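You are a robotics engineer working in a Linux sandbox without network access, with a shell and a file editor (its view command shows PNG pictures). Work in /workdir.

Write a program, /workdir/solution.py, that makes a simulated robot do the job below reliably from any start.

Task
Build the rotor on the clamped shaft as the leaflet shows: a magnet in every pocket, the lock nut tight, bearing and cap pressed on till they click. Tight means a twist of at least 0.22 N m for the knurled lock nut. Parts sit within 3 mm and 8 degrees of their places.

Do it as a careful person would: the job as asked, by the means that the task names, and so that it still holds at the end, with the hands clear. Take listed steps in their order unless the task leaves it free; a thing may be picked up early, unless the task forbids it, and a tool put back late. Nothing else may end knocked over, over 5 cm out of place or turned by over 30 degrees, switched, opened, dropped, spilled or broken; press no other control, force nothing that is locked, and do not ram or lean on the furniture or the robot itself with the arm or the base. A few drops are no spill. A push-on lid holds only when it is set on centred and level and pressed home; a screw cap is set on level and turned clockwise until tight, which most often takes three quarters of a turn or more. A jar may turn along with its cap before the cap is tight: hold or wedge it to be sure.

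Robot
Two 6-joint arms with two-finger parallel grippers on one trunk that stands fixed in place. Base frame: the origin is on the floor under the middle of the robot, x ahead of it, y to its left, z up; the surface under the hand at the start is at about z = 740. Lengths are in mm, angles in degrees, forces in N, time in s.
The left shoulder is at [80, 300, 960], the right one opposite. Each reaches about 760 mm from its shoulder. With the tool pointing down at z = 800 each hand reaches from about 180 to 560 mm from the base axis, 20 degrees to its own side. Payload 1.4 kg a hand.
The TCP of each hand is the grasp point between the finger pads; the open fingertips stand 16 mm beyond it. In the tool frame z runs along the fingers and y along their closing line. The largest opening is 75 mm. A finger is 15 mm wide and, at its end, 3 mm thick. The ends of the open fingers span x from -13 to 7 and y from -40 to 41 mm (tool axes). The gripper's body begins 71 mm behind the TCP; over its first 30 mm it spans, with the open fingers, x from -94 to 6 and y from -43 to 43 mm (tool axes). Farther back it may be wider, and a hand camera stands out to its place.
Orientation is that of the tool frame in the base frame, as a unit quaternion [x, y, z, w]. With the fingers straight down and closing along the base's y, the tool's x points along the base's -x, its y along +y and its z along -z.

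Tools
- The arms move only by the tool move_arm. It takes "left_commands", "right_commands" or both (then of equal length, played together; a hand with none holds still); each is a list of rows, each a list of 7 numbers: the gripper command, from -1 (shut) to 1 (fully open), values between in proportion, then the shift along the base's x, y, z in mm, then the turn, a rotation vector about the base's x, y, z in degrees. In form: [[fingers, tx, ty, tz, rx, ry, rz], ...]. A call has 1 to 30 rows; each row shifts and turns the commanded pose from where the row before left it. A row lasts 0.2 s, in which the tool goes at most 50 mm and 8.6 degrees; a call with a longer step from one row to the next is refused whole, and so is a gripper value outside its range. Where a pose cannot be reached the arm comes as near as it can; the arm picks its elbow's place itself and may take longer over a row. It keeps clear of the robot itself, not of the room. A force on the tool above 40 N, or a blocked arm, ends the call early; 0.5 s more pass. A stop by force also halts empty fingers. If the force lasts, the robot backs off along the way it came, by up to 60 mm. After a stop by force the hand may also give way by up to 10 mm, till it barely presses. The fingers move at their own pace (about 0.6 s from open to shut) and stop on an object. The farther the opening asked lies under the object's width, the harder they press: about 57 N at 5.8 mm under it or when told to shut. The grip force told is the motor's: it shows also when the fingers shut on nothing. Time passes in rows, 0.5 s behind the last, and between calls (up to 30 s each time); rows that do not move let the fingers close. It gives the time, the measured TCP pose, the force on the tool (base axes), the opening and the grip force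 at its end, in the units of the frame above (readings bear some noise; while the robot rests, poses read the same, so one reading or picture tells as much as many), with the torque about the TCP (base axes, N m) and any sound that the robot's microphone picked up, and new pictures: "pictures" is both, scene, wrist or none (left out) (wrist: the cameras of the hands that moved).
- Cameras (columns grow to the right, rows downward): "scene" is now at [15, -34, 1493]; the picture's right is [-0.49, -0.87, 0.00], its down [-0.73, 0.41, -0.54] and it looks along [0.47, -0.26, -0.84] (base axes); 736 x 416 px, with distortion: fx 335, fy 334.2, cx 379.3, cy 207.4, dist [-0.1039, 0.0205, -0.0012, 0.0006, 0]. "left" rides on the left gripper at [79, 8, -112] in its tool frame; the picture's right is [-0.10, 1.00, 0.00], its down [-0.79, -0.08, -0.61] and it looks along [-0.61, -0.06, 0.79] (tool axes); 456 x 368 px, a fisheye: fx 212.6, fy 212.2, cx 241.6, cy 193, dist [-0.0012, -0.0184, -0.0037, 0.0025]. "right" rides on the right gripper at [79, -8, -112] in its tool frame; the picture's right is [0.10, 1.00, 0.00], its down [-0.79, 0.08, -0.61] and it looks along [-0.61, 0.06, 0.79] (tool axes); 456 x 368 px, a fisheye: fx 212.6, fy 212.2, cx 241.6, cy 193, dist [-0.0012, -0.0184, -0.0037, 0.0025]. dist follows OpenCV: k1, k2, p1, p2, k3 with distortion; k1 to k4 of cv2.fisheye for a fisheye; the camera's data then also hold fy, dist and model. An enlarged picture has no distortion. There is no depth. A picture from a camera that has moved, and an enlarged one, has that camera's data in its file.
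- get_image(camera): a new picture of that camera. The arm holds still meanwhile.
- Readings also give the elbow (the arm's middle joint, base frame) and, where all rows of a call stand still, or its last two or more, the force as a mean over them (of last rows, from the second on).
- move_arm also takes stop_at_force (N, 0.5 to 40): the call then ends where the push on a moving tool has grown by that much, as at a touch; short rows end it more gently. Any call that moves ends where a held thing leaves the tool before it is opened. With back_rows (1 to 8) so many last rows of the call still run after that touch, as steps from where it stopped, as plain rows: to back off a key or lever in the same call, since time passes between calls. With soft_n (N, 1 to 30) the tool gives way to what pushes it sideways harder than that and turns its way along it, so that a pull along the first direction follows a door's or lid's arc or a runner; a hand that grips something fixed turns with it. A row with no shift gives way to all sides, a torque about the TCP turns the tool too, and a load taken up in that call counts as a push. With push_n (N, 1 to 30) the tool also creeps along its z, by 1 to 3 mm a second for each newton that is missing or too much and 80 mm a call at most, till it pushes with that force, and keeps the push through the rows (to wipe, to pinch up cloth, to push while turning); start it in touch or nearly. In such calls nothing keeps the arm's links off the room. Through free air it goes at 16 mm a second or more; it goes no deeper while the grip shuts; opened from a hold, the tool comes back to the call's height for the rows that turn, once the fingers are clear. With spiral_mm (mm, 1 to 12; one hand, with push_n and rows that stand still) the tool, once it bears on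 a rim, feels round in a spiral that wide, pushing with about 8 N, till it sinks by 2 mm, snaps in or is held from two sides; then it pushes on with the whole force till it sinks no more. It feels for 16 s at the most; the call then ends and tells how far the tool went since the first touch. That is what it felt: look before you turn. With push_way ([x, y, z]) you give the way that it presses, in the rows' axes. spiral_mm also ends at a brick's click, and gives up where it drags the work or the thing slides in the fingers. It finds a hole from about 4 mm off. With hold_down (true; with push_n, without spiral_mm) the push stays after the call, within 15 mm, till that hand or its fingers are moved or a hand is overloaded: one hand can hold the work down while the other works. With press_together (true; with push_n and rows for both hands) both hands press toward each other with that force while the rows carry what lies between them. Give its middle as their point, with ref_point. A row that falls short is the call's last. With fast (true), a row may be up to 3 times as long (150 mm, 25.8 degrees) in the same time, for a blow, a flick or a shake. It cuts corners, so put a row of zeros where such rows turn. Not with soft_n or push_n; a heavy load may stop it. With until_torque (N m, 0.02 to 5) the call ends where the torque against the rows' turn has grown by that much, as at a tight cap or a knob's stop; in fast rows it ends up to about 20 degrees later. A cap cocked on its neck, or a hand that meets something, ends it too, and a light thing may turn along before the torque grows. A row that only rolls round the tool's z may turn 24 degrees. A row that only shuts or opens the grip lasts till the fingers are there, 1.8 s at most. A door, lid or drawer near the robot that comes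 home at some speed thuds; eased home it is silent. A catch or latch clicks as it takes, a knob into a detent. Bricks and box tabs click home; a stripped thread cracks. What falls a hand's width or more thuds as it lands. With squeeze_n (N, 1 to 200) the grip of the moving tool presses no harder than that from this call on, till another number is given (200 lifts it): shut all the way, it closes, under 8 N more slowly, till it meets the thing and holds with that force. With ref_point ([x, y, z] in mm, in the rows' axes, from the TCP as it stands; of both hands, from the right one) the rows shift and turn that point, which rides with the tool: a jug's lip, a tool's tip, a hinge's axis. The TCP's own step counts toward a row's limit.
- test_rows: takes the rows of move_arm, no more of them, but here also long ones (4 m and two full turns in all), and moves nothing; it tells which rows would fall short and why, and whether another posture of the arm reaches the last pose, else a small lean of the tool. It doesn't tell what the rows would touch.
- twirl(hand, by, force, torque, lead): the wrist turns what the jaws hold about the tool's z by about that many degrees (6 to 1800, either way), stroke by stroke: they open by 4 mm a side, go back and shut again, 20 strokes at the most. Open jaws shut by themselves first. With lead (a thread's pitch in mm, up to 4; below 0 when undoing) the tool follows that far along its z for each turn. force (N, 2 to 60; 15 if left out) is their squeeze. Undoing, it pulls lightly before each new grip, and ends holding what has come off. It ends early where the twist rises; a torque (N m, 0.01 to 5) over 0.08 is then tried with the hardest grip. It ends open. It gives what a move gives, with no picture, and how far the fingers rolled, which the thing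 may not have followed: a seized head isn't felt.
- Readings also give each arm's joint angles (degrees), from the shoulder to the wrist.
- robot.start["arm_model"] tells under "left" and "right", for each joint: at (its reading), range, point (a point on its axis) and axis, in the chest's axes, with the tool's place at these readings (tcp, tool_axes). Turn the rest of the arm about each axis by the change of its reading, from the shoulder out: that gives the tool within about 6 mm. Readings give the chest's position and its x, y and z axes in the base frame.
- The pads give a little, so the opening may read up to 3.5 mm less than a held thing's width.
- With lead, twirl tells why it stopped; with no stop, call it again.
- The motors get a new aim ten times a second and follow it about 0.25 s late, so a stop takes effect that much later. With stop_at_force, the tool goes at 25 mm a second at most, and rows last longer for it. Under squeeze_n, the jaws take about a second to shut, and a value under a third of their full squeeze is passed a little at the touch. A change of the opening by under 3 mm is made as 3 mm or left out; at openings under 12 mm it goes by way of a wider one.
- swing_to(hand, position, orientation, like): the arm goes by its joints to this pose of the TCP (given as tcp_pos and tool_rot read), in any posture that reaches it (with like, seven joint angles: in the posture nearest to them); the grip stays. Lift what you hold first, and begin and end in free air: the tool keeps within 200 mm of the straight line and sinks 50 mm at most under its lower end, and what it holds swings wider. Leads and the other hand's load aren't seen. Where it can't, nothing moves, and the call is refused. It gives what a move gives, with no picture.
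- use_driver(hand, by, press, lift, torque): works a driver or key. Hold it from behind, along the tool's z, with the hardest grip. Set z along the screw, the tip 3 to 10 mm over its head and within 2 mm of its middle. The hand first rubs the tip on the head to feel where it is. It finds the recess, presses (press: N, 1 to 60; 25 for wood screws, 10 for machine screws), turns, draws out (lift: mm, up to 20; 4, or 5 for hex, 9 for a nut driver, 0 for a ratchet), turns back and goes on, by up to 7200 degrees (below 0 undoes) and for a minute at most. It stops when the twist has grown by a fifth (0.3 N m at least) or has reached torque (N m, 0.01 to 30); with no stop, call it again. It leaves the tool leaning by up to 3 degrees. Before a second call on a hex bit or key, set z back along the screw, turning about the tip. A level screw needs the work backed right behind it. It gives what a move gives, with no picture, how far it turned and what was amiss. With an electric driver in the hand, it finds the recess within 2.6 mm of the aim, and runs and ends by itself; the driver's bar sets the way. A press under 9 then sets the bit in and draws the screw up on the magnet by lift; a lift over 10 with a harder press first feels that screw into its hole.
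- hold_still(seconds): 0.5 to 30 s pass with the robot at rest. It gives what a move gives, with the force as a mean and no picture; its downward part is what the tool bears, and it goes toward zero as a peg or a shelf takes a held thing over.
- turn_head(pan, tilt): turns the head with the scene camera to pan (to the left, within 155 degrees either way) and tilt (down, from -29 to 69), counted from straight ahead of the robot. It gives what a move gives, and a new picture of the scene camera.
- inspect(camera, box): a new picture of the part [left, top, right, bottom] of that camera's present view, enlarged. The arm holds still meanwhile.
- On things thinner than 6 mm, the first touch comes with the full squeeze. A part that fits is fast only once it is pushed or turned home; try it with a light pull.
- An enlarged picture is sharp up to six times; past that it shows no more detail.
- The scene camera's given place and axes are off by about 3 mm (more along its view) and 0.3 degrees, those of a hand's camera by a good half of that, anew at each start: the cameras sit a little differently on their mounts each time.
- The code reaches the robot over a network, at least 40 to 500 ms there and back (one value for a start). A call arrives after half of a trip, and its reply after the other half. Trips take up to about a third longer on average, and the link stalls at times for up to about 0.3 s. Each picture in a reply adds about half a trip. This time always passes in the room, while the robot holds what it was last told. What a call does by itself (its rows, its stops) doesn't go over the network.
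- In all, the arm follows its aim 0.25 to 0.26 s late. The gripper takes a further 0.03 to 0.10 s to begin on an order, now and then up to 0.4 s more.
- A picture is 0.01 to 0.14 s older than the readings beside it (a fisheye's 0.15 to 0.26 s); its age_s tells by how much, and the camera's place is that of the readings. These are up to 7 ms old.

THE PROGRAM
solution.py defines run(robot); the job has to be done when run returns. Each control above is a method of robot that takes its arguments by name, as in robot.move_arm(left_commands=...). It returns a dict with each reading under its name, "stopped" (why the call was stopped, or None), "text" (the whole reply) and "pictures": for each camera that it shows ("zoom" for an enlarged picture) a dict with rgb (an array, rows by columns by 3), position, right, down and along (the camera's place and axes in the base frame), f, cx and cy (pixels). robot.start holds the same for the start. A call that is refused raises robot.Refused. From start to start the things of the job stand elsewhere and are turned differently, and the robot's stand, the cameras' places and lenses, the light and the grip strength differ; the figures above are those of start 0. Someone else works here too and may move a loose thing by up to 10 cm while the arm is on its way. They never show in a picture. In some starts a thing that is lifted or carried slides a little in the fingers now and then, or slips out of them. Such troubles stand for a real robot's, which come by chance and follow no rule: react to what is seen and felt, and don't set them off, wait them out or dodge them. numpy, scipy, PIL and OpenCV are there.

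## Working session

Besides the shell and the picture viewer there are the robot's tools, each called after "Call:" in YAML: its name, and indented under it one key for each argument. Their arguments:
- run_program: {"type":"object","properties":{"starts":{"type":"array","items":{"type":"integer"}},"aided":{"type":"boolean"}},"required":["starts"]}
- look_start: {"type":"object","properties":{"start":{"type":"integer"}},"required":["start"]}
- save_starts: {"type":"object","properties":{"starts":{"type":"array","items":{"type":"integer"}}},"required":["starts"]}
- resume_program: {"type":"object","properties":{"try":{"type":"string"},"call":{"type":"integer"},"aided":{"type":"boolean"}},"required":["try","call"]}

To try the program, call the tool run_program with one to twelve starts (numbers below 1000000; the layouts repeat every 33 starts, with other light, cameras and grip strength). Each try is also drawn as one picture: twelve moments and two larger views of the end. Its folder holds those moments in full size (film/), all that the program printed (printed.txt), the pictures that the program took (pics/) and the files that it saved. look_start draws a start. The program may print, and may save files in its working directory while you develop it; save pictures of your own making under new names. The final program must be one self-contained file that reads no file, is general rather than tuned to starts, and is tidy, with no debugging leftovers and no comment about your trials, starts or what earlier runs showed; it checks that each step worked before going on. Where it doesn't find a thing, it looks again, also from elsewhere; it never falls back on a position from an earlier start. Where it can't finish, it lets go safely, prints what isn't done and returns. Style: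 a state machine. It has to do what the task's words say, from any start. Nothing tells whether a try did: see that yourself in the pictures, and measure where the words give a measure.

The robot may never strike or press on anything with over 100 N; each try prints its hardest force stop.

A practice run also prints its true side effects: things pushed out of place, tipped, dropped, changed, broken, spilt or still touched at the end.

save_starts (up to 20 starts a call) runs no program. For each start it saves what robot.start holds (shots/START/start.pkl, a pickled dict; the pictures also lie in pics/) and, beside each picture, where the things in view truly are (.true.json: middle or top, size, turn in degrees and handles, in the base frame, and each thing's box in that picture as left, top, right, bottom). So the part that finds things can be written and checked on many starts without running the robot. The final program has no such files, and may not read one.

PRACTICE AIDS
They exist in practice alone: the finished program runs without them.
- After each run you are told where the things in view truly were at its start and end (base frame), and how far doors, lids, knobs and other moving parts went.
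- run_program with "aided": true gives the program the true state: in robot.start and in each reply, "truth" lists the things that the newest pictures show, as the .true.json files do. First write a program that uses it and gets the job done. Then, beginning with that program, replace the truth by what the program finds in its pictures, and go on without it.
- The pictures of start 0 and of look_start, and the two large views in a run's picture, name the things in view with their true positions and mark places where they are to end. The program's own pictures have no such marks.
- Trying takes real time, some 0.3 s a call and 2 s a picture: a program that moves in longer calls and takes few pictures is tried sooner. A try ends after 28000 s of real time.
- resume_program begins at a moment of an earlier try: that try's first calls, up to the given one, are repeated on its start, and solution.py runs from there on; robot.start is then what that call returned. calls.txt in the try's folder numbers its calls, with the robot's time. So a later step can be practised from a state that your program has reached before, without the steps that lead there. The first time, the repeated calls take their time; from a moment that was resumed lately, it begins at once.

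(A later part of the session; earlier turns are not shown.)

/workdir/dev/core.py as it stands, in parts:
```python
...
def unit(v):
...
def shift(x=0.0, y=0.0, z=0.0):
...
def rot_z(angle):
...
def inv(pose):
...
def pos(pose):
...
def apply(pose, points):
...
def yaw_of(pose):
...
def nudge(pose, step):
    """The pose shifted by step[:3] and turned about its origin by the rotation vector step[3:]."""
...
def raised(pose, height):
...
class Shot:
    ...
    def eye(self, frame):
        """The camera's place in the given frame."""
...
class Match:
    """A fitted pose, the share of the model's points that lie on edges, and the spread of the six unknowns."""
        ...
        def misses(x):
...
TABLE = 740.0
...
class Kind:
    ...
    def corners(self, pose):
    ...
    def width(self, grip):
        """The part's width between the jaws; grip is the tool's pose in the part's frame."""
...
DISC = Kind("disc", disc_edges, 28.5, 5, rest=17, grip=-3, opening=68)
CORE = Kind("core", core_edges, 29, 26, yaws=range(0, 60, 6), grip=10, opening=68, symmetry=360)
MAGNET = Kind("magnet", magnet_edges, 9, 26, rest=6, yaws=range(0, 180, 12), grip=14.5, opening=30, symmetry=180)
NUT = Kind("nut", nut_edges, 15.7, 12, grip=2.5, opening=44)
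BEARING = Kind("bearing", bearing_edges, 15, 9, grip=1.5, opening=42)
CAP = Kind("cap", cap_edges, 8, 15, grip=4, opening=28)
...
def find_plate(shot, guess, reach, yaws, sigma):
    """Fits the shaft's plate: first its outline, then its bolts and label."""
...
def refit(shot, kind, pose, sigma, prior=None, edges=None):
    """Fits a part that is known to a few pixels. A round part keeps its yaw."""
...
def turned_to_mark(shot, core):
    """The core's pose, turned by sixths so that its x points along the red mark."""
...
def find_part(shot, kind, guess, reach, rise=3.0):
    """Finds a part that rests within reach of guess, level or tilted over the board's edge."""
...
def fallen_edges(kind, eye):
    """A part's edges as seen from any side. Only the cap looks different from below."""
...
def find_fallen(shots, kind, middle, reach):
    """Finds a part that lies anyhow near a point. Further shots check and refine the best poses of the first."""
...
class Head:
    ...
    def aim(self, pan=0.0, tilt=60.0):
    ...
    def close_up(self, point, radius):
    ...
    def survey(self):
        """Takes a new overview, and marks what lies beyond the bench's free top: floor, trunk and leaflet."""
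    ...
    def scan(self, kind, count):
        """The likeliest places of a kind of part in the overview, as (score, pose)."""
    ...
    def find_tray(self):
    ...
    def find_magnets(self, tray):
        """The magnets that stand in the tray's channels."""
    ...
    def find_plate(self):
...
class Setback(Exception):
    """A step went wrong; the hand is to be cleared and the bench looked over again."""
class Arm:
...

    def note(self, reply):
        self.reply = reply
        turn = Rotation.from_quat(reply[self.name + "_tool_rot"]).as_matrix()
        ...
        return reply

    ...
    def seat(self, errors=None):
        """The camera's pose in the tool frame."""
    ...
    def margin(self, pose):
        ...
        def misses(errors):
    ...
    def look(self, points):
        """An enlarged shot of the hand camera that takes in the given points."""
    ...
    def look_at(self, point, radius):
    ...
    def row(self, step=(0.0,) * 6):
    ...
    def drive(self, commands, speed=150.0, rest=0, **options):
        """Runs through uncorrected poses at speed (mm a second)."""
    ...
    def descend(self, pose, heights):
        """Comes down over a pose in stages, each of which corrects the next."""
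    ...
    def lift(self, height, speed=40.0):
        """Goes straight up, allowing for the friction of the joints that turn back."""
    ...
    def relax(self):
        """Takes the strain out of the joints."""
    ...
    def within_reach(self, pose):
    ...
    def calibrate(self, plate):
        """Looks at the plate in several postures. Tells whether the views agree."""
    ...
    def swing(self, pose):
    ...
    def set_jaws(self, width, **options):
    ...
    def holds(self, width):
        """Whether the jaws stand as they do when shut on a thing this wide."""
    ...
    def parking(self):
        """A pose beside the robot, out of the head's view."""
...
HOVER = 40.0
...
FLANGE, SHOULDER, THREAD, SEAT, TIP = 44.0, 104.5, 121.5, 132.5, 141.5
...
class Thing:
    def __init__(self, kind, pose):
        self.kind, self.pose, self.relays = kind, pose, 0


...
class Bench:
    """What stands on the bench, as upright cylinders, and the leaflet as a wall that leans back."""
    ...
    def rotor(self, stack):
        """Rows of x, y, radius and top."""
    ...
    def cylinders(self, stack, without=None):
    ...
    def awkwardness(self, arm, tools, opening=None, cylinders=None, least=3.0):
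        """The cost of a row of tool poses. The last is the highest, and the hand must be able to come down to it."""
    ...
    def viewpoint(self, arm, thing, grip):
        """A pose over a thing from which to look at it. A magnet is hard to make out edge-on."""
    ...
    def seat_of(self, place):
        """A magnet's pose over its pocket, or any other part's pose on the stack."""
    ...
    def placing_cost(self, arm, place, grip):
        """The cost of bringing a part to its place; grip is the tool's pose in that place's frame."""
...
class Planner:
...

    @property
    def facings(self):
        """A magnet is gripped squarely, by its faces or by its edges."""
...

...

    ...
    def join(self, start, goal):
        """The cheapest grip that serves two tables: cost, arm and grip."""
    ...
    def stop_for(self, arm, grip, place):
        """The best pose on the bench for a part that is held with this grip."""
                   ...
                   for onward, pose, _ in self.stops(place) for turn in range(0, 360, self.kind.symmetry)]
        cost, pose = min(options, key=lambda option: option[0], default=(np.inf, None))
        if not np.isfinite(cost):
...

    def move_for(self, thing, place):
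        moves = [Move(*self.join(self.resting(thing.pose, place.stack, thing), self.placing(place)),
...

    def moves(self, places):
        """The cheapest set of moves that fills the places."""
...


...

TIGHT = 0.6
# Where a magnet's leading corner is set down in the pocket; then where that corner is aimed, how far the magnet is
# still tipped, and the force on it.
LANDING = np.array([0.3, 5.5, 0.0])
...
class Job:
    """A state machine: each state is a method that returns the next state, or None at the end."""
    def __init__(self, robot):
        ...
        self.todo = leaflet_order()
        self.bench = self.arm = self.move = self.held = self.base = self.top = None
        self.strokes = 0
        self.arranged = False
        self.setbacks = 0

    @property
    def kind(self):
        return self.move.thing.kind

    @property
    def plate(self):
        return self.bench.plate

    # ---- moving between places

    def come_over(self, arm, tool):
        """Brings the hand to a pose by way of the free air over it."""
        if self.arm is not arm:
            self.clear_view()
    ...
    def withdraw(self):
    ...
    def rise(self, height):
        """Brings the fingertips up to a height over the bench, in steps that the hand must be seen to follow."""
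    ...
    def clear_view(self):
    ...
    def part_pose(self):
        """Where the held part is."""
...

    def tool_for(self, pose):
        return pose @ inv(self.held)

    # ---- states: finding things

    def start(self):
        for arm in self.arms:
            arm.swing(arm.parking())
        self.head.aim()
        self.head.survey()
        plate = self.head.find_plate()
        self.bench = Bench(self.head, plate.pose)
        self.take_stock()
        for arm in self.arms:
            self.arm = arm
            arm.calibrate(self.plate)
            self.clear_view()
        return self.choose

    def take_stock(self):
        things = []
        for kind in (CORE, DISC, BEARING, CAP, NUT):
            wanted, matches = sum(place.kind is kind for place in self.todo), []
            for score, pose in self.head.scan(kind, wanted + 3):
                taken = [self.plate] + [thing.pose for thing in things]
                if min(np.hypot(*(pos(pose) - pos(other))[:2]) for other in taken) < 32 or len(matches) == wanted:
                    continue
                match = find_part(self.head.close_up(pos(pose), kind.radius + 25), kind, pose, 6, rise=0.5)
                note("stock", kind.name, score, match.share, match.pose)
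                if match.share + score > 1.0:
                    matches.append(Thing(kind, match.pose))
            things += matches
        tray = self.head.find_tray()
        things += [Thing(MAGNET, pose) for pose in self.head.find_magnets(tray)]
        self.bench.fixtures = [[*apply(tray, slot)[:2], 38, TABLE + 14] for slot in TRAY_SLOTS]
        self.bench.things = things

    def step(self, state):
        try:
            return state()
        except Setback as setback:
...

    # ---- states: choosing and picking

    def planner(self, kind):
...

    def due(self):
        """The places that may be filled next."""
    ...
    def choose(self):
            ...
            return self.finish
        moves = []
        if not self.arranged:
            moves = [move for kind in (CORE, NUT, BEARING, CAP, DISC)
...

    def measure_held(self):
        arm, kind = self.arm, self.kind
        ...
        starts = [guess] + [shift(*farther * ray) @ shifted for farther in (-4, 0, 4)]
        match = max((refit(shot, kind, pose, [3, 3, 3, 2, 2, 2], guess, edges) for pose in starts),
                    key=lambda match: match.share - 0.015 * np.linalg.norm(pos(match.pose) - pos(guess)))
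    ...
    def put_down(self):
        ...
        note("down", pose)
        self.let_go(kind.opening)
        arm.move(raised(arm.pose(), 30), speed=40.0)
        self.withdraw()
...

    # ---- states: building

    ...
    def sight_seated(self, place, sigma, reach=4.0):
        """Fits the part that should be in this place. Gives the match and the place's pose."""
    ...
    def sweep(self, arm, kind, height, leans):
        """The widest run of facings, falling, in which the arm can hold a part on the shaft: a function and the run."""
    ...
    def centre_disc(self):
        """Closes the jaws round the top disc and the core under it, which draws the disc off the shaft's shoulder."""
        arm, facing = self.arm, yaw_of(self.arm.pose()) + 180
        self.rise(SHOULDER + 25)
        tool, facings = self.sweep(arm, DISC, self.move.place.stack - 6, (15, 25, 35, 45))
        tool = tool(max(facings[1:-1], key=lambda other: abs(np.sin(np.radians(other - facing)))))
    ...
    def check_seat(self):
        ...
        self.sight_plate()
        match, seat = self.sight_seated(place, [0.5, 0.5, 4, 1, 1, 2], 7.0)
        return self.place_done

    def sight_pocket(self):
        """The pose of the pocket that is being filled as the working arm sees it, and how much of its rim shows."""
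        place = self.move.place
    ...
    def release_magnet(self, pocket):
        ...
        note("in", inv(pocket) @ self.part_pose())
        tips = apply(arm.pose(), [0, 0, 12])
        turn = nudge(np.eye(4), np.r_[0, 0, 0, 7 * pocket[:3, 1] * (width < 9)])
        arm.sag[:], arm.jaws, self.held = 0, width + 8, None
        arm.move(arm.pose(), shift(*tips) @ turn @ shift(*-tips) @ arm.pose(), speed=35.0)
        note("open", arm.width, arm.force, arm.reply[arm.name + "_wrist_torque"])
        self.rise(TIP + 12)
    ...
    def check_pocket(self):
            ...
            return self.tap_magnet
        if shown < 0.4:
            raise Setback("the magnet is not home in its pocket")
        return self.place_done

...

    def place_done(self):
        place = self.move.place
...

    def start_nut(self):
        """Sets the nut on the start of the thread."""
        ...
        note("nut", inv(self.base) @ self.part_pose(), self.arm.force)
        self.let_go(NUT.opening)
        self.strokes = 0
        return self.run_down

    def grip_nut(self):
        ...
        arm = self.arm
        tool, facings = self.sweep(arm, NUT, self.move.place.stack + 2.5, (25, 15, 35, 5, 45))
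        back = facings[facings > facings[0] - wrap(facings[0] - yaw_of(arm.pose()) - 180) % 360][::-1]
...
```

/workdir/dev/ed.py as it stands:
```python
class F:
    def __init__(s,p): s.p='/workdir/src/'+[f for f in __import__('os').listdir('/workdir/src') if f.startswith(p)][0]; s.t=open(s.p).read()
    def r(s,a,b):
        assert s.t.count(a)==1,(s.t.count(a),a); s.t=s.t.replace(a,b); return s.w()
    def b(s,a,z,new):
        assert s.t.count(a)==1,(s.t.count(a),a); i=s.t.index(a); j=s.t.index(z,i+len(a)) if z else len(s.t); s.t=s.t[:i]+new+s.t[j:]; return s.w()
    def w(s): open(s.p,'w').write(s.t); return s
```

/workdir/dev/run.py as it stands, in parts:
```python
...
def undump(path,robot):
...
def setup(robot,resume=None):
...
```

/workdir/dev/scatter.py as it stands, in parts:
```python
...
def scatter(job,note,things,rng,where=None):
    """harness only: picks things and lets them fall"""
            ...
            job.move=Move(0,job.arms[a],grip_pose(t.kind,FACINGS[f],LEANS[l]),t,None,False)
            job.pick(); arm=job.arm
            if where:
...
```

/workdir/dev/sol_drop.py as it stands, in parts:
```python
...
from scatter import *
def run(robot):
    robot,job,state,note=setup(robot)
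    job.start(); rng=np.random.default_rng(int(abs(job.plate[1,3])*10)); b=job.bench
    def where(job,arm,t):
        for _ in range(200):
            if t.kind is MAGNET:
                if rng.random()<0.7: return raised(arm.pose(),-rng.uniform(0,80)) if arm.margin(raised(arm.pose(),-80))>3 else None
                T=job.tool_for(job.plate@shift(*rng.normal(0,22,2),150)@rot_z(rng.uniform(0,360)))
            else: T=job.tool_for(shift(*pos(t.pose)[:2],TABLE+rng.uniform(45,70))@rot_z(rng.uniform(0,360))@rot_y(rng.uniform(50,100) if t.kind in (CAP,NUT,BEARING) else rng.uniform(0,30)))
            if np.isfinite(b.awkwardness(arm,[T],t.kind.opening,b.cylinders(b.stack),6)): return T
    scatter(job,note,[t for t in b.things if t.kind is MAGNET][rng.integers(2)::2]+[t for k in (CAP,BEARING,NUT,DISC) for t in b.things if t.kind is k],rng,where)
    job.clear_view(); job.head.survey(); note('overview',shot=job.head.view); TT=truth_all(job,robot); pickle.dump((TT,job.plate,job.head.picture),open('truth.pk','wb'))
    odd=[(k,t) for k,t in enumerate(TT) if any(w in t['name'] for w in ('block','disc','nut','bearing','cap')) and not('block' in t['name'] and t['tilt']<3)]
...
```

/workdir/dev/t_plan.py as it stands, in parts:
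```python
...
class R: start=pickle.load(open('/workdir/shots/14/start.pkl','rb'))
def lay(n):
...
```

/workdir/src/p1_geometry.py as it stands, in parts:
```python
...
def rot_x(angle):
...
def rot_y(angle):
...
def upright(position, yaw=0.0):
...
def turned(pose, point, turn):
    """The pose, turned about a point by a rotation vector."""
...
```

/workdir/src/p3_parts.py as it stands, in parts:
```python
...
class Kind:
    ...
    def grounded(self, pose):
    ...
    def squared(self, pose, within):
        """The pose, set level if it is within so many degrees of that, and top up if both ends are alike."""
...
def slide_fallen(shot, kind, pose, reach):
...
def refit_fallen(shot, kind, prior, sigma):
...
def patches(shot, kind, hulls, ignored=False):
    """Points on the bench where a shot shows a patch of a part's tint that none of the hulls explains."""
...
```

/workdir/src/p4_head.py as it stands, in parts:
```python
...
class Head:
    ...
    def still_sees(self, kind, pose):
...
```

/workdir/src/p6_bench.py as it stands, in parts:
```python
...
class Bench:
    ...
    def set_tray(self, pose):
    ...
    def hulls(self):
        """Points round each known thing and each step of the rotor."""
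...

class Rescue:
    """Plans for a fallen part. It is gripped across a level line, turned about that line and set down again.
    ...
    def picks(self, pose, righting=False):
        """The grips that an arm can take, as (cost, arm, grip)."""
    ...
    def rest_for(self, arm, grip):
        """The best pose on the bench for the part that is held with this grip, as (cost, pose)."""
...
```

```bash
cd /workdir/dev; python3 - <<'E'
from ed import F
f=F('p7')
f.b('        self.bench = self.arm = self.move','    @property\n    def kind','''        self.bench = self.arm = self.move = self.held = self.base = self.top = None
        self.resume = self.lost_at = self.trouble = None
        self.leads, self.doubted = [], []
        self.arranged = self.looked_behind = False
        self.strokes = self.setbacks = 0

    def step(self, state):
        """Runs a state. After a setback the robot recovers, unless too many have come in a row."""
        try:
            return state()
        except (Setback, self.robot.Refused) as trouble:
            note("SETBACK", trouble)
            self.setbacks, self.trouble = self.setbacks + 1, str(trouble)
            if state == self.give_up:
                return None
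            return self.recover if self.setbacks <= PATIENCE else self.give_up

''')
f.r('TIGHT = 0.6\n','TIGHT = 0.6\nPATIENCE = 9\n')
f.b('    def tool_for(self, pose):','    # ---- states: choosing and picking','''    def tool_for(self, pose):
        return pose @ inv(self.held)

    def holding(self):
        return self.held is not None and self.arm.holds(self.kind.width(inv(self.held)))

    # ---- states: finding things

    def start(self):
        """Finds the shaft and the parts, and lets each arm learn its errors from the shaft's plate."""
        for arm in self.arms:
            arm.swing(arm.parking())
        self.head.aim()
        for pan in (-8, 8, 0):
            self.head.survey()
            plate = self.head.find_plate()
            note("plate", plate.share)
            if plate.share > 0.45:
                break
            self.head.aim(pan)
        else:
            raise Setback("the shaft is not to be seen")
        self.bench = Bench(self.head, plate.pose)
        self.first_stock()
        for arm in self.arms:
            self.arm = arm
            if not arm.calibrate(self.plate):
                self.bench = None
                raise Setback("the %s hand camera does not see the shaft's plate" % arm.name)
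            self.clear_view()
        return self.hunt

    def lacking(self):
        """The kinds of which fewer parts are known than are still needed."""
        kinds = [place.kind for place in self.todo]
        known = [thing.kind for thing in self.bench.things]
        return [kind for kind in dict.fromkeys(kinds) if known.count(kind) < kinds.count(kind)]

    def vacant(self, point, room):
        return all(np.linalg.norm(thing.middle - point) > room for thing in self.bench.things)

    def first_stock(self):
        bench = self.bench
        for kind in (CORE, DISC, BEARING, CAP, NUT):
            for score, pose in self.head.scan(kind, 5):
                apart = np.hypot(*(pos(pose) - pos(self.plate))[:2])
                if kind in self.lacking() and apart > 45 and self.vacant(pos(pose), 32):
                    match = find_part(self.head.close_up(pos(pose), kind.radius + 25), kind, pose, 6, rise=0.5)
                    note("stock", kind.name, score, match.share, match.pose)
                    if match.share + score > 1.0:
                        bench.things.append(Thing(kind, match.pose))
        bench.pegs = [[*thing.middle[:2], 14, TABLE + 22] for thing in bench.things if thing.kind is DISC]
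        self.count_magnets()

    def count_magnets(self):
        tray = self.head.find_tray()
        self.bench.set_tray(tray)
        for thing in [Thing(MAGNET, pose) for pose in self.head.find_magnets(tray)]:
            if self.vacant(thing.middle, 20) and all(np.linalg.norm(thing.middle - at) > 20 for at in self.doubted):
                self.bench.things.append(thing)
        note("magnets", sum(thing.kind is MAGNET for thing in self.bench.things), tray)

    def take_stock(self):
        """Looks the bench over again, and forgets the things that are not where they were."""
        self.head.survey()
        note("overview", shot=self.head.view)
        self.bench.things = [thing for thing in self.bench.things if (thing.kind is not MAGNET or thing.examined)
                             and self.head.still_sees(thing.kind, thing.pose)]
        if any(place.kind is MAGNET for place in self.todo):
            self.count_magnets()
        return self.hunt

    def hunt(self):
        """Lists where lost parts may be: wherever the head sees something like them, and on the rotor."""
        self.leads, self.looked_behind = [], False
        for kind in self.lacking():
            points = patches(self.head.view, kind, self.bench.hulls(), self.head.beyond)
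            if kind is not MAGNET:
                likely = [kind.middle(pose) for score, pose in self.head.scan(kind, 4) if score > 0.4]
                likely = [point for point in likely if self.vacant(point, 25)]
                points = likely + [point for point in points if all(np.linalg.norm(point - at) > 25 for at in likely)]
            self.leads += [(kind, [point], 16) for point in points]
        if self.lost_at is not None and self.kind in self.lacking():
            first = np.hypot(*(self.lost_at - pos(self.plate))[:2]) < 45
            self.leads = self.rotor_leads() + self.leads if first else self.leads + self.rotor_leads()
        note("leads", [(kind.name, points[0].round().tolist()) for kind, points, _ in self.leads])
        return self.follow_lead

    def rotor_leads(self):
        if self.kind is not MAGNET:
            heights = np.arange(self.todo[0].stack, TIP + 4, 12) + self.kind.height / 2
            return [(self.kind, [apply(self.plate, [0, 0, height]) for height in heights], 10)]
        points = [apply(self.plate @ rot_z(way), [19, 0, self.bench.stack + 7]) for way in range(0, 360, 72)]
        return [(MAGNET, [point], 15) for point in sorted(points, key=lambda at: np.linalg.norm(at - self.lost_at))]

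    def follow_lead(self):
        """Looks at the next likely place from two sides with a hand camera."""
        self.leads = [lead for lead in self.leads if lead[0] in self.lacking()]
        if not self.leads:
            return self.look_behind if self.lacking() and not self.looked_behind else self.end_hunt
        kind, points, reach = self.leads.pop(0)
        shots = self.look_from_two_sides(points, kind.radius + reach + 8)
        matches = [match for point in points if shots for match in find_fallen(shots, kind, point, reach)]
        matches = [match for match in matches if self.may_lie(kind, match.pose)]
        match = max(matches, key=lambda match: match.share, default=Match(None, 0.0))
        for shot in shots: note("lead", kind.name, match.share, match.pose, shot=shot, match=match if matches else None, edges=fallen_edges(kind, shot.eye(match.pose)) if matches else None)
        if match.share < 0.58:
            return self.follow_lead
        pose = kind.squared(match.pose, 6 if kind is MAGNET else 3)
        return self.admit(Thing(kind, turned_to_mark(shots[-1], pose) if kind is CORE else pose, examined=True))

    def look_from_two_sides(self, points, radius, distances=(100, 140, 180)):
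        lookouts, shots = self.bench.lookouts(self.arms, np.mean(points, 0), distances), []
        for view in lookouts[1] if lookouts else ():
            self.come_over(lookouts[0], view)
            shots.append(self.arm.look([point + radius * way for point in points for way in (*np.eye(3), *-np.eye(3))]))
            self.withdraw()
        return shots

    def may_lie(self, kind, pose):
        """Whether a part in this pose would be neither a known thing nor sunk in the bench or the rotor."""
        middle, top = kind.middle(pose), self.bench.stack if kind is MAGNET else self.todo[0].stack
        floor = top if np.hypot(*(middle - pos(self.plate))[:2]) < 24 and top > FLANGE - 1 else 0
        return middle[2] > TABLE + floor - 2 and self.vacant(middle, max(6.0, kind.height / 3))

    def admit(self, thing):
        """Takes a part that was found into the stock, unless it has dropped into its place by itself."""
        place, off = self.todo[0], pos(inv(self.plate) @ thing.pose)
        if thing.kind is place.kind and thing.kind in (DISC, CORE) and np.hypot(*off[:2]) < 5:
            if place.stack > SHOULDER - 8 and off[2] < SHOULDER + 5:
                self.base = self.plate
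                return self.centre_disc
            if abs(off[2] - place.stack) < 4:
                self.complete(place)
                return self.follow_lead
        self.bench.things.append(thing)
        return self.follow_lead

    def look_behind(self):
        """Looks with a hand camera at what the rotor hides from the head."""
        self.looked_behind = True
        away = unit((pos(self.plate) - pos(self.head.view.pose)) * [1, 1, 0])
        point = [*(pos(self.plate) + 55 * away)[:2], TABLE + 8]
        for shot in self.look_from_two_sides([np.array(point)], 75, (180, 210)):
            note("behind", shot=shot)
            for kind in self.lacking():
                for patch in patches(shot, kind, self.bench.hulls()):
                    if np.linalg.norm(patch - point) < 85 and all(
                            lead[0] is not kind or np.linalg.norm(lead[1][0] - patch) > 15 for lead in self.leads):
                        self.leads.append((kind, [patch], 16))
        return self.follow_lead

    def end_hunt(self):
        """A magnet that was lost right over its pocket and lies nowhere else has dropped into the pocket."""
        if self.lost_at is not None and self.kind is MAGNET and MAGNET in self.lacking() and not self.move.relay:
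            off = self.lost_at - pos(self.bench.seat_of(self.move.place))
            if np.hypot(*off[:2]) < 12 and off[2] < 35:
                self.complete(self.move.place)
        self.lost_at = None
        return self.choose

    # ---- states: setbacks

    def recover(self):
        """Frees the hand. It goes on with a part that it still holds; else the bench is looked over again."""
        arm = self.arm
        if arm is not None:
            if self.held is not None and not self.holding():
                self.lost_at, self.held = self.kind.middle(self.part_pose()), None
            arm.relax()
            if self.holding() and self.move.tries < 6:
                self.move.tries += 1
                self.rise(TIP + 30)
                return self.carry
            if arm.jaws == 0 and arm.width > 1:
                self.let_go(min(arm.width + 8, 75))
            self.rise(TIP + 12)
            self.withdraw()
        if self.resume is not None:
            return self.resume
        self.clear_view()
        return self.start if self.bench is None else self.take_stock

    def give_up(self):
        """Sets down what the hand holds and takes the hand out of the way."""
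        if self.arm is not None:
            self.arm.relax()
            if self.holding():
                self.rise(TIP + 30)
                self.set_down(self.move.thing.pose)
            self.let_go(min(self.arm.width + 8, 75))
            self.rise(TIP + 12)
            self.withdraw()
        return self.finish

''')
f.b('        moves = []\n        if not self.arranged','    def measure_held','''        moves = [Rescue(self.bench, self.arms, thing).move() for thing in self.bench.things if thing.fallen]
        moves = [move for move in moves if np.isfinite(move.cost)]
        if not moves and not self.arranged:
            moves = [move for kind in (CORE, NUT, BEARING, CAP, DISC)
                     for move in self.planner(kind).moves(self.todo) if move.relay and np.isfinite(move.cost)]
            self.arranged = not moves
        moves = moves or [move for move in self.planner(self.todo[0].kind).moves(self.todo, self.due())
                          if np.isfinite(move.cost)]
        if not moves:
            raise Setback("no %s is to be seen and reached" % self.todo[0].kind.name)
        self.move = move = min(moves, key=lambda move: move.cost)
        note("plan", self.kind.name, move.cost, move.arm.name, move.grip, move.thing.pose, move.place and move.place.pocket, move.relay)
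        return self.approach

    def sight_thing(self, thing, reach, rise):
        """Corrects a thing's pose by the hand camera. Tells whether the thing was seen."""
        kind = thing.kind
        shot = self.arm.look_at(thing.middle, kind.radius + reach + 2)
        if thing.fallen:
            _, pose = slide_fallen(shot, kind, thing.pose, reach - 6)
            match = refit_fallen(shot, kind, pose, [1.5, 1.5, 1.5, 1, 1, 1])
            match.pose = shift(*kind.middle(match.pose) - thing.middle) @ thing.pose
        else:
            match = find_part(shot, kind, thing.pose, reach, rise)
        note("see", kind.name, match.share, inv(thing.pose) @ match.pose, shot=shot, edges=(fallen_edges(kind, shot.eye(match.pose)) if thing.fallen else kind.edges(shot.eye(match.pose))), match=match)
        seen = match.share > (0.45 if thing.fallen else 0.55)
        if seen:
            thing.pose = match.pose
        return seen

    def approach(self):
        """Brings the open hand over the thing, and looks whether it is still there."""
        arm, thing, grip, kind = self.move.arm, self.move.thing, self.move.grip, self.kind
        opening = kind.width(grip) + RESCUE_PLAY if thing.fallen else kind.opening
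        if arm.jaws != opening:
            arm.set_jaws(opening)
        arm.sag[:] = 0
        self.come_over(arm, self.bench.viewpoint(arm, thing, grip))
        if not self.sight_thing(thing, 18, 3.0):
            self.bench.things.remove(thing)
            self.doubted.append(thing.middle)
            raise Setback("the %s is not where it was" % kind.name)
        return self.pick

    def pick(self):
        """Grips the thing and lifts it. For a fallen one the fingertips feel down to what it lies on."""
        arm, thing, grip, kind = self.move.arm, self.move.thing, self.move.grip, self.kind
        self.bench.misses.append(thing.pose @ grip)
        if thing.fallen:
            self.withdraw()
            self.come_over(arm, raised(thing.pose @ grip, HOVER))
            arm.descend(thing.pose @ grip, (HOVER, 26, 16, 9, 5))
            arm.move(raised(thing.pose @ grip, -4), speed=15.0)
        else:
            if kind is MAGNET:
                arm.move(arm.within_reach(raised(thing.pose @ grip, 75)))
            arm.descend(thing.pose @ grip, (HOVER, 26, 14))
            self.sight_thing(thing, 5, 1.5)
            arm.descend(thing.pose @ grip, (6, 0))
        held = inv(arm.pose()) @ thing.pose
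        arm.set_jaws(0)
        note("grip", arm.width, shift(*pos(arm.pose()) - pos(thing.pose @ grip)), arm.force)
        self.bench.things.remove(thing)
        if not arm.holds(kind.width(grip)):
            self.doubted.append(thing.middle)
            raise Setback("the grip on the %s missed" % kind.name)
        self.held = held
        arm.lift(30)
        self.withdraw()
        self.bench.misses.pop()
        return self.carry

    def carry(self):
        """Checks the grip that was really got, and settles where the part goes with it."""
        move, kind, bench = self.move, self.kind, self.bench
        if not self.holding():
            raise Setback("the %s is not in the hand" % kind.name)
        if move.thing.fallen:
            return self.put_down
        self.measure_held()
        if not move.relay and move.tries < 4:
            options = [(bench.placing_cost(self.arm, place, rot_z(turn) @ inv(self.held))
                        + 4 * (place is not move.place), place, turn)
                       for place in self.due() for turn in range(0, 360, kind.symmetry)]
            cost, place, turn = min(options, key=lambda option: option[0])
            note("carry", cost, place.pocket, turn)
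            if np.isfinite(cost):
                move.place, self.held = place, self.held @ rot_z(-turn)
                move.seated_grip = inv(self.held)
                return {MAGNET: self.insert_magnet, NUT: self.start_nut, BEARING: self.press_on,
                        CAP: self.press_on}.get(kind, self.slide_on)
        return self.put_down

''')
f.b('        match = max((refit(shot, kind, pose, [3, 3, 3, 2, 2, 2]','    # ---- states: building','''        matches = [refit(shot, kind, pose, [3, 3, 3, 2, 2, 2], guess, edges) for pose in starts]
        if kind is not MAGNET and max(match.share for match in matches) < 0.8:
            for angle in (-14, -7, 7, 14):
                tilted = turned(guess, kind.middle(guess), angle * shot.tool[:3, 1])
                _, pose = slide_fallen(shot, kind, tilted, 6)
                matches.append(refit(shot, kind, pose, [3, 3, 3, 3, 3, 2], tilted))
                matches[-1].share -= 0.1
        match = max(matches, key=lambda match: match.share - 0.015 * np.linalg.norm(pos(match.pose) - pos(guess)))
        note("held", match.share, inv(guess) @ match.pose, shot=shot, edges=edges, match=match)
        if not self.holding():
            raise Setback("the %s is not in the hand" % kind.name)
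        if match.share > 0.6:
            self.held = inv(shot.tool) @ match.pose

    def let_go(self, opening):
        self.arm.relax()
        self.held = None
        self.arm.set_jaws(opening)

    def set_down(self, pose):
        """Sets the held part down and lifts the hand off it. Gives the part's pose."""
        arm, tool = self.arm, self.tool_for(pose)
        self.come_over(arm, raised(tool, HOVER))
        arm.descend(tool, (24, 12, 5))
        arm.move(raised(tool, -5), speed=15.0)
        pose = self.part_pose()
        note("down", pose, self.kind.corners(pose)[:, 2].min())
        self.let_go(max(self.kind.opening, arm.width + RESCUE_PLAY))
        arm.lift(30)
        self.withdraw()
        return pose

    def put_down(self):
        """Sets the part on the bench, for the other hand or for another grip."""
        thing, kind, grip = self.move.thing, self.kind, inv(self.held)
        if thing.fallen:
            _, pose = Rescue(self.bench, self.arms, thing).rest_for(self.arm, grip)
        else:
            pose = self.planner(kind).stop_for(self.arm, grip, self.move.place)
        if pose is None:
            raise Setback("there is no room to put the %s down" % kind.name)
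        thing.pose = kind.grounded(kind.squared(self.set_down(pose), 40))
        thing.relays, thing.examined = thing.relays + 1, True
        self.bench.things.append(thing)
        if thing.relays > 6:
            raise Setback("no grip takes the %s to its place" % kind.name)
        return self.choose

''')
f.r('''            self.let_go(kind.opening)
            return self.centre_disc''','''            self.resume = self.centre_disc
            self.let_go(kind.opening)
            return self.centre_disc''')
f.r('''        arm, facing = self.arm, yaw_of(self.arm.pose()) + 180
        self.rise(SHOULDER + 25)
''','''        arm, facing, self.resume = self.arm, yaw_of(self.arm.pose()) + 180, None
        self.lost_at = pos(self.plate)
        self.rise(SHOULDER + 25)
''')
f.r('''        match, seat = self.sight_seated(place, [0.5, 0.5, 4, 1, 1, 2], 7.0)
''','''        match, seat = self.sight_seated(place, [0.5, 0.5, 4, 1, 1, 2], 7.0)
        if place.kind in (DISC, CORE) and (match.share < 0.45 or abs(match.pose[2, 3] - seat[2, 3]) > 3.2):
            self.lost_at = pos(seat)
            raise Setback("the %s does not lie in its place" % place.kind.name)
''')
f.b('    def place_done(self):','    def start_nut','''    def complete(self, place):
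        self.todo.remove(place)
        self.setbacks, self.resume, self.lost_at = 0, None, None
        if place.kind is not MAGNET:
            self.top = place
        if place.kind in (DISC, CORE):
            self.bench.stack = place.stack + place.kind.height

    def place_done(self):
        self.complete(self.move.place)
        self.withdraw()
        return self.choose

''')
f.r('''        self.let_go(NUT.opening)
        self.strokes = 0
        return self.run_down
''','''        self.strokes, self.resume = 0, self.regain_nut
        self.let_go(NUT.opening)
        return self.run_down

    def regain_nut(self):
        """Brings the open hand down round the nut on the thread again."""
        tool, facings = self.sweep(self.arm, NUT, self.move.place.stack + 2.5, NUT_LEANS)
        self.arm.set_jaws(NUT.opening)
        self.come_over(self.arm, raised(tool(facings[0]), HOVER))
        self.arm.descend(tool(facings[0]), (25, 12))
        return self.run_down
''')
f.r('self.move.place.stack + 2.5, (25, 15, 35, 5, 45))','self.move.place.stack + 2.5, NUT_LEANS)').r('PATIENCE = 9\n','PATIENCE = 9\nNUT_LEANS = (25, 15, 35, 5, 45)\n')
f.r('''        tips = apply(arm.pose(), [0, 0, 12])
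        turn = nudge(np.eye(4), np.r_[0, 0, 0, 7 * pocket[:3, 1] * (width < 9)])
        arm.sag[:], arm.jaws, self.held = 0, width + 8, None
        arm.move(arm.pose(), shift(*tips) @ turn @ shift(*-tips) @ arm.pose(), speed=35.0)
''','''        tipped = turned(arm.pose(), apply(arm.pose(), [0, 0, 12]), 7 * pocket[:3, 1] * (width < 9))
        arm.sag[:], arm.jaws, self.held, self.resume = 0, width + 8, None, self.check_pocket
        arm.move(arm.pose(), tipped, speed=35.0)
''')
f.r('''        if shown < 0.4:
            raise Setback("the magnet is not home in its pocket")''','''        if shown < 0.4:
            self.resume, self.lost_at = None, pos(seat)
            raise Setback("the magnet is not home in its pocket")''')
f.r('''def note(''','''def run(robot):
    job = Job(robot)
    state = job.start
    while state is not None:
        state = job.step(state)
    if job.todo:
        print("Not done: %s (%s)" % (", ".join(place.kind.name for place in job.todo), job.trouble))
    else:
        print("The rotor is built.")


def note(''')
f=F('p6')
f.r('''    def __init__(self, kind, pose):
        self.kind, self.pose, self.relays = kind, pose, 0''','''    """A loose part. It is examined if a hand has found it or put it there."""

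    def __init__(self, kind, pose, examined=False):
        self.kind, self.pose, self.examined, self.relays = kind, pose, examined, 0''')
f.b('        cost, pose = min(options, key=lambda option: option[0], default=(np.inf, None))','    def move_for','''        return min([(np.inf, None)] + options, key=lambda option: option[0])[1]

''')
f.b('    def moves(self, places):','class Rescue','''    def moves(self, places, due=None):
        """The cheapest set of moves that fills the places, or those of its moves that fill the ones that are due."""
        things = [thing for thing in self.bench.things if thing.kind is self.kind and not thing.fallen]
        places = [place for place in places if place.kind is self.kind]
        moves = [[self.move_for(thing, place) for place in places] for thing in things]
        costs = np.reshape([min(move.cost, 99.0) - 200 * (move.place in (due or ())) for row in moves for move in row],
                           (len(things), len(places)))
        moves = [moves[row][column] for row, column in zip(*linear_sum_assignment(costs))]
        return [move for move in moves if due is None or move.place in due]


''')
E
cd ..; ./build.sh; sed -i 's/^def run(robot):/def run_job(robot):/' dev/core.py; cat > build.sh <<'E'
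#!/bin/sh
cd /workdir; cat src/p*.py | sed 's/^def run(robot):/def run_job(robot):/' > dev/core.py
E
./build.sh; cat dev/t_plan.py | head -30; ls dev/lay; python3 -m pyflakes dev/core.py 2>&1 | head
```

```text
import sys,glob; sys.path.insert(0,'/workdir/dev')
from run import *
import core
from multiprocessing import Pool
K={k.name:k for k in (CORE,DISC,NUT,BEARING,CAP)}
class R: start=pickle.load(open('/workdir/shots/14/start.pkl','rb'))
def lay(n):
    d,plate,things,tray=pickle.load(open('/workdir/dev/lay/%d.pkl'%n,'rb')); s=Shot(*pickle.load(open(d,'rb')))
    H=Head(None); H.overview=lambda:s; H.survey(); b=Bench(H,plate)
    b.things=[Thing(K[k],P) for k,P in things]+[Thing(MAGNET,tray@shift(*x)) for x in TRAY_SLOTS]
    b.fixtures=[[*apply(tray,x)[:2],38,TABLE+14] for x in TRAY_SLOTS]
    return b,[Arm(R,1),Arm(R,-1)]
def desc(m): return '%s%s%d:%.0f'%('>' if m.relay else '',m.arm.name[0].upper(),round(np.degrees(np.arccos(-m.grip[2,2]))),m.cost)
def one(n):
    t=time.time(); b,arms=lay(n); todo=leaflet_order(); out='%d'%n
    for k in (CORE,DISC,NUT,BEARING,CAP,MAGNET):
        out+=' |'+k.name[:2]
        if k is MAGNET: b.things=[x for x in b.things if x.kind not in(DISC,)]; b.stack=75
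        for m in sorted(Planner(b,arms,k).moves(todo),key=lambda m:todo.index(m.place)): out+=' '+desc(m)
    return out+' (%.0fs)'%(time.time()-t)
if __name__=='__main__':
  for l in Pool(2).map(one,[int(x) for x in sys.argv[1:]] or [0,1,2,3,4,5,6,7,8,9,10,14]): print(l)
0.pkl
1.pkl
10.pkl
14.pkl
2.pkl
3.pkl
4.pkl
5.pkl
6.pkl
7.pkl
8.pkl
9.pkl
python3.13: No module named pyflakes
```

```bash
cd /workdir; sed -i "s/    b.fixtures=.*/    b.set_tray(tray@shift(z=-6) if tray[2,3]>743 else tray); b.traypose=tray/" dev/t_plan.py; cat > dev/t_res.py <<'E'
from t_plan import *
def lie(centre,turn): return shift(*centre)@turn@shift(z=-13)
def one(n):
    t=time.time(); b,arms=lay(n); rng=np.random.default_rng(n); T=upright([*b.traypose[:2,3],TABLE],yaw_of(b.traypose)); out='%2d'%n; b.stack=75
    mags=[x for x in b.things if x.kind is MAGNET]
    for m in mags: m.pose=upright([*m.pose[:2,3],746],yaw_of(m.pose))
    b.things=[x for x in b.things if x.kind is not MAGNET]+[mags[i] for i in rng.permutation(12)[:7]]
    u=lambda a,c:rng.uniform(a,c); s=lambda:rng.choice([-1,1])
    cases=dict(table=lambda:T@lie([s()*u(82,120),u(-90,90),2.5],rot_z(u(0,180))@rot_y(90)),
      tray=lambda:T@lie([s()*u(24,31),u(-70,70),8.5],rot_z(u(0,180))@rot_y(90)),
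      along=lambda:T@lie([s()*rng.choice([17.5,37.5]),u(-70,70),8.5],rot_z(90)@rot_y(90)),
      lean=lambda:T@shift(y=u(-70,70))@rot_z(rng.choice([0,180]))@lie([12,0,14],rot_y(-62)),
      rail=lambda:T@lie([rng.choice([-55,0,55]),rng.choice([-46,0,46]),16.5],rot_z(u(0,180))@rot_y(90)),
      edge=lambda:T@lie([s()*u(85,120),u(-90,90),9],rot_z(u(0,180))@rot_x(90)),
      plate=lambda:b.plate@rot_z(u(0,360))@lie([u(40,46),0,12.5],rot_z(u(0,180))@rot_y(90)),
      core=lambda:b.plate@rot_z(u(0,360))@lie([20,0,77.5],rot_z(90+u(-20,20))@rot_y(90)),
      shaft=lambda:b.plate@rot_z(60*rng.integers(6))@lie([17,0,85],rot_y(-25)@rot_x(u(-15,15))))
    for name,f in cases.items():
        th=Thing(MAGNET,MAGNET.squared(f(),6)); b.things.append(th); R=Rescue(b,arms,th); m=R.move(); out+=' %s:'%name
        if np.isfinite(m.cost):
            c,P=R.rest_for(m.arm,m.grip); W=th.pose@m.grip
            out+='%s%d/%d%s%.0f'%(m.arm.name[0].upper(),MAGNET.width(m.grip),round(np.degrees(-np.arcsin(W[2,0]))),'^' if abs(P[2,2])>.9 else '_',m.cost)
        else: out+='NONE(%d)'%len(R.picks(th.pose))
        b.things.remove(th)
    return out+' (%.0fs)'%(time.time()-t)
if __name__=='__main__':
  for l in Pool(2).map(one,[int(x) for x in sys.argv[1:]] or [0,1,2,3,4,5,6,7,8,9,14]): print(l)
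E
cd dev; OMP_NUM_THREADS=1 python3 t_res.py
```

```text
 0 table:R18/50^8 tray:L18/50^11 along:L26/20_9 lean:L18/5_15 rail:L18/50^5 edge:L26/5_7 plate:R18/-35^9 core:R26/20_8 shaft:NONE(0) (92s)
 1 table:L18/50^5 tray:NONE(0) along:L26/50_15 lean:L18/5_15 rail:L18/50^6 edge:L5/50^6 plate:L18/50^7 core:R26/5_8 shaft:R18/5^9 (113s)
 2 table:L18/-35^7 tray:L18/20_12 along:L26/50_14 lean:L18/45^7 rail:NONE(0) edge:L5/50^7 plate:L18/45_12 core:R26/20_9 shaft:L18/5^8 (88s)
 3 table:L18/5_8 tray:L18/50^10 along:L26/50_14 lean:L18/-10^7 rail:L18/50^5 edge:R5/5_8 plate:R26/-10_10 core:R26/5_8 shaft:R18/5^5 (100s)
 4 table:L18/50^9 tray:L18/20_11 along:L26/45_15 lean:L18/50_15 rail:L26/20_8 edge:L26/35_9 plate:NONE(0) core:R26/5_9 shaft:L18/5^6 (61s)
 5 table:L18/50^5 tray:L18/20_10 along:L26/5_12 lean:L18/-10^9 rail:L18/5_9 edge:R5/50^7 plate:L18/50^5 core:R26/-10_10 shaft:L18/44_18 (108s)
 6 table:L18/50^6 tray:L18/50^10 along:L26/45_14 lean:L18/-10^7 rail:L18/50^5 edge:L5/5_7 plate:L18/50^5 core:R26/5_8 shaft:R18/20^2 (102s)
 7 table:L18/5_8 tray:L18/50^9 along:L26/5_11 lean:L18/35_13 rail:L26/-10_9 edge:L5/50^13 plate:R26/50_11 core:L26/20_11 shaft:L18/5^2 (71s)
 8 table:L18/50^5 tray:L18/50^10 along:L26/5_12 lean:L18/-10^7 rail:R18/50^5 edge:L5/50^5 plate:NONE(0) core:R26/35_9 shaft:L18/20^10 (79s)
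 9 table:L26/20_9 tray:L18/50^10 along:L26/5_12 lean:L18/-10^10 rail:L18/50^6 edge:L5/50^5 plate:L18/50^5 core:L26/5_8 shaft:L18/49_16 (61s)
14 table:R18/50^9 tray:L18/50^9 along:L26/45_14 lean:L18/5_15 rail:L26/5_8 edge:L5/50^5 plate:NONE(0) core:L26/45_10 shaft:L18/44_18 (71s)
```

```bash
cd /workdir
sed -i 's/job.pick(); arm=job.arm/job.approach(); job.pick(); arm=job.arm/' dev/scatter.py
cat > dev/sol_drop.py <<'E'
import sys; sys.path.insert(0,'/workdir/dev')
from scatter import *
def run(robot):
    robot,job,state,note=setup(robot)
    drive(robot,job,state,note,lambda j,s:s==j.choose); rng=np.random.default_rng(int(abs(job.plate[1,3])*100)+1); b=job.bench
    def where(job,arm,t):
        for _ in range(200):
            if t.kind is MAGNET:
                if rng.random()<0.8: return raised(arm.pose(),-rng.uniform(0,80)) if arm.margin(raised(arm.pose(),-80))>3 else None
                T=job.tool_for(job.plate@shift(*rng.normal(0,22,2),150)@rot_z(rng.uniform(0,360)))
            else: T=job.tool_for(shift(*pos(t.pose)[:2],TABLE+rng.uniform(45,70))@rot_z(rng.uniform(0,360))@rot_y(rng.uniform(50,90) if t.kind in (CAP,NUT,BEARING) else rng.uniform(15,30)))
            if np.isfinite(b.awkwardness(arm,[T],t.kind.opening,b.cylinders(b.stack),6)): return T
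    for group in ([MAGNET]*2,[MAGNET]*2,[MAGNET,DISC],[MAGNET,CAP]):
        ts=[]
        for k in group:
            c=[t for t in b.things if t.kind is k and not t.examined and t not in ts]
            if c: ts.append(c[rng.integers(len(c))])
        note('#### scatter'); scatter(job,note,ts,rng,where); job.setbacks=5; job.lost_at=pos(job.plate)+100
        try: drive(robot,job,job.recover,note,lambda j,s:s==j.approach and not j.move.thing.fallen or s==j.give_up)
        except Exception: print(traceback.format_exc()[-400:]); break
        job.clear_view(); print('lack',[k.name for k in job.lacking()],'fallen',sum(t.fallen for t in b.things),job.setbacks-5,end='; ')
E
cp dev/sol_drop.py solution.py; cat > dev/tr.sh <<'E'
#!/bin/sh
# compact recovery trace
grep -E " (####|leads|lead|plan|see|grip|down|SETBACK|ERR|magnets) " $1/notes.txt | awk '/####/{s=1;print "#"} /magnets/{s=0} !s{print}' | sed -E 's/stopped in row.*hand\): //; s/; the commanded.*//; s/\.[0-9]\b//g; s/magnet/m/g; s/ None True//; s/right/R/; s/left/L/' | awk '$2=="lead"{if(++n%2==0)next} {print}' | cut -c1-${2:-110}
E
chmod +x dev/tr.sh
```

```text
(no output)
```

Call:
run_program:
  starts: [1,6]

```text
start 1: the program ran to its end; ended at 211 s after 106 calls; force stops 0; side effects: none; picture: runs/052_start1/film.png
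truly, at the start (base frame, mm): balance disc middle [495.0, -304.0, 759.0], turned -88.0 degrees; rotor core middle [244.0, -306.0, 753.0], turned -48.0 degrees; magnet block middle [397.0, 166.0, 759.0], turned -82.0 degrees; magnet block middle [403.0, 120.0, 759.0], turned -82.0 degrees; magnet block middle [409.0, 75.0, 759.0], turned -82.0 degrees; magnet block middle [415.0, 29.0, 759.0], turned -82.0 degrees; magnet block middle [451.0, 173.0, 759.0], turned -82.0 degrees; magnet block middle [457.0, 127.0, 759.0], turned -82.0 degrees; balance disc middle [498.0, -399.0, 759.0], turned -88.0 degrees; rotor core middle [365.0, -306.0, 757.0], turned -72.0 degrees; magnet block middle [463.0, 82.0, 759.0], turned -82.0 degrees; magnet block middle [469.0, 36.0, 759.0], turned -82.0 degrees; magnet block middle [506.0, 180.0, 759.0], turned -82.0 degrees; magnet block middle [512.0, 135.0, 759.0], turned -82.0 degrees; magnet block middle [518.0, 89.0, 759.0], turned -82.0 degrees; magnet block middle [524.0, 44.0, 759.0], turned -82.0 degrees
truly, at the end (base frame, mm): balance disc middle [495.0, -304.0, 759.0], turned -88.0 degrees; rotor core middle [244.0, -306.0, 753.0], turned -48.0 degrees; magnet block middle [426.0, 180.0, 748.0], turned -89.0 degrees; magnet block middle [403.0, 120.0, 759.0], turned -82.0 degrees; magnet block middle [409.0, 75.0, 759.0], turned -82.0 degrees; magnet block middle [415.0, 29.0, 759.0], turned -82.0 degrees; magnet block middle [451.0, 173.0, 759.0], turned -82.0 degrees; magnet block middle [457.0, 127.0, 759.0], turned -82.0 degrees; balance disc middle [498.0, -399.0, 759.0], turned -88.0 degrees; rotor core middle [365.0, -306.0, 757.0], turned -72.0 degrees; magnet block middle [463.0, 82.0, 759.0], turned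 -82.0 degrees; magnet block middle [469.0, 36.0, 759.0], turned -82.0 degrees; magnet block middle [506.0, 180.0, 759.0], turned -82.0 degrees; magnet block middle [558.0, 117.0, 742.0], turned -144.0 degrees; magnet block middle [518.0, 89.0, 759.0], turned -82.0 degrees; magnet block middle [524.0, 44.0, 759.0], turned -82.0 degrees
 "/workdir/dev/core.py", line 1455, in step
    return state()
  File "/workdir/dev/core.py", line 1582, in hunt
    points = patches(self.head.view, kind, self.bench.hulls(), self.head.beyond)
  File "/workdir/dev/core.py", line 661, in patches
    strength = np.where(ignored, np.float32(0), wide - narrow)
ValueError: operands could not be broadcast together with shapes (700,1500) () (702,1504)

start 6: the program ran to its end; ended at 308 s after 158 calls; force stops 0; side effects: none; picture: runs/052_start6/film.png
truly, at the start (base frame, mm): balance disc middle [533.0, -291.0, 759.0], turned -86.0 degrees; rotor core middle [593.0, 0.0, 753.0], turned 39.0 degrees; magnet block middle [359.0, 220.0, 759.0], turned -72.0 degrees; magnet block middle [373.0, 176.0, 759.0], turned -72.0 degrees; magnet block middle [387.0, 133.0, 759.0], turned -72.0 degrees; magnet block middle [402.0, 89.0, 759.0], turned -72.0 degrees; magnet block middle [411.0, 237.0, 759.0], turned -72.0 degrees; magnet block middle [425.0, 194.0, 759.0], turned -72.0 degrees; balance disc middle [541.0, -386.0, 759.0], turned -86.0 degrees; rotor core middle [340.0, -483.0, 753.0], turned 100.0 degrees; magnet block middle [439.0, 150.0, 759.0], turned -72.0 degrees; magnet block middle [454.0, 106.0, 759.0], turned -72.0 degrees; magnet block middle [463.0, 254.0, 759.0], turned -72.0 degrees; magnet block middle [477.0, 211.0, 759.0], turned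 -72.0 degrees; magnet block middle [492.0, 167.0, 759.0], turned -72.0 degrees; magnet block middle [506.0, 123.0, 759.0], turned -72.0 degrees
truly, at the end (base frame, mm): balance disc middle [533.0, -291.0, 759.0], turned -86.0 degrees; rotor core middle [593.0, 0.0, 753.0], turned 39.0 degrees; magnet block middle [397.0, 225.0, 754.0], turned -72.0 degrees; magnet block middle [367.0, 163.0, 757.0], turned -160.0 degrees; magnet block middle [387.0, 133.0, 759.0], turned -72.0 degrees; magnet block middle [430.0, 95.0, 748.0], turned -72.0 degrees; magnet block middle [410.0, 237.0, 759.0], turned -72.0 degrees; magnet block middle [425.0, 193.0, 759.0], turned -72.0 degrees; balance disc middle [541.0, -386.0, 759.0], turned -86.0 degrees; rotor core middle [340.0, -483.0, 753.0], turned 100.0 degrees; magnet block middle [439.0, 150.0, 759.0], turned -72.0 degrees; magnet block middle [454.0, 106.0, 759.0], turned -72.0 degrees; magnet block middle [463.0, 254.0, 759.0], turned -72.0 degrees; magnet block middle [477.0, 211.0, 759.0], turned -72.0 degrees; magnet block middle [491.0, 167.0, 759.0], turned -72.0 degrees; magnet block middle [506.0, 123.0, 759.0], turned -72.0 degrees
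lack [] fallen 0 0;  "/workdir/dev/core.py", line 1455, in step
    return state()
  File "/workdir/dev/core.py", line 1582, in hunt
    points = patches(self.head.view, kind, self.bench.hulls(), self.head.beyond)
  File "/workdir/dev/core.py", line 661, in patches
    strength = np.where(ignored, np.float32(0), wide - narrow)
ValueError: operands could not be broadcast together with shapes (700,1500) () (702,1504)
```

```bash
cd /workdir/dev; python3 - <<'E'
from ed import F
F('p3').r('''    tone = cv2.resize(shot.channels[..., kind.tint[0]] * kind.tint[1], None, fx=shrink, fy=shrink,
                      interpolation=cv2.INTER_AREA)
''','''    tone = np.where(ignored, np.float32(-9), shot.channels[..., kind.tint[0]] * kind.tint[1])
    tone = cv2.resize(tone, None, fx=shrink, fy=shrink, interpolation=cv2.INTER_AREA)
''').r('strength = np.where(ignored, np.float32(0), wide - narrow)','strength = (wide - narrow) * (tone > -4)')
f=F('p7')
f.r('''        self.bench.things.remove(thing)
        if not arm.holds(kind.width(grip)):
            self.doubted.append(thing.middle)
''','''        self.forget(thing)
        if not arm.holds(kind.width(grip)):
''').r('''            self.bench.things.remove(thing)
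            self.doubted.append(thing.middle)
''','''            self.forget(thing)
''').r('''    def first_stock(self):''','''    def forget(self, thing):
        """Strikes a thing off the stock. Whatever shows in its place later has to be examined."""
        self.bench.things.remove(thing)
        self.doubted.append(thing.middle)

    def first_stock(self):''')
E
cd ..; ./build.sh; python3 - <<'E'
import sys,glob; sys.path.insert(0,'dev')
from run import *
for d in ('runs/052_start1','runs/052_start6'):
    f=sorted(glob.glob(d+'/st/*.pkl'),key=lambda f:int(f.split('/')[-1][:-4]))[-1]; job,state=undump(f,None); print(f,state.__name__,job.lacking()[0].name)
    job.hunt(); print([(k.name,p[0].round().tolist()) for k,p,r in job.leads][:6]); print(job.bench.lookouts(job.arms,job.leads[0][1][0])[0].name)
E
```

```text
runs/052_start1/st/106.pkl hunt magnet
[('magnet', [430.0, 190.0, 748.0]), ('magnet', [231.0, -781.0, 748.0]), ('magnet', [549.0, 125.0, 748.0]), ('magnet', [352.0, -171.0, 748.0]), ('magnet', [418.0, -110.0, 791.0]), ('magnet', [397.0, -103.0, 791.0])]
left
runs/052_start6/st/158.pkl hunt magnet
[('magnet', [436.0, 96.0, 748.0]), ('magnet', [392.0, 222.0, 748.0]), ('magnet', [360.0, 147.0, 748.0]), ('magnet', [340.0, 208.0, 748.0]), ('magnet', [466.0, -71.0, 791.0]), ('magnet', [445.0, -65.0, 791.0])]
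left
```

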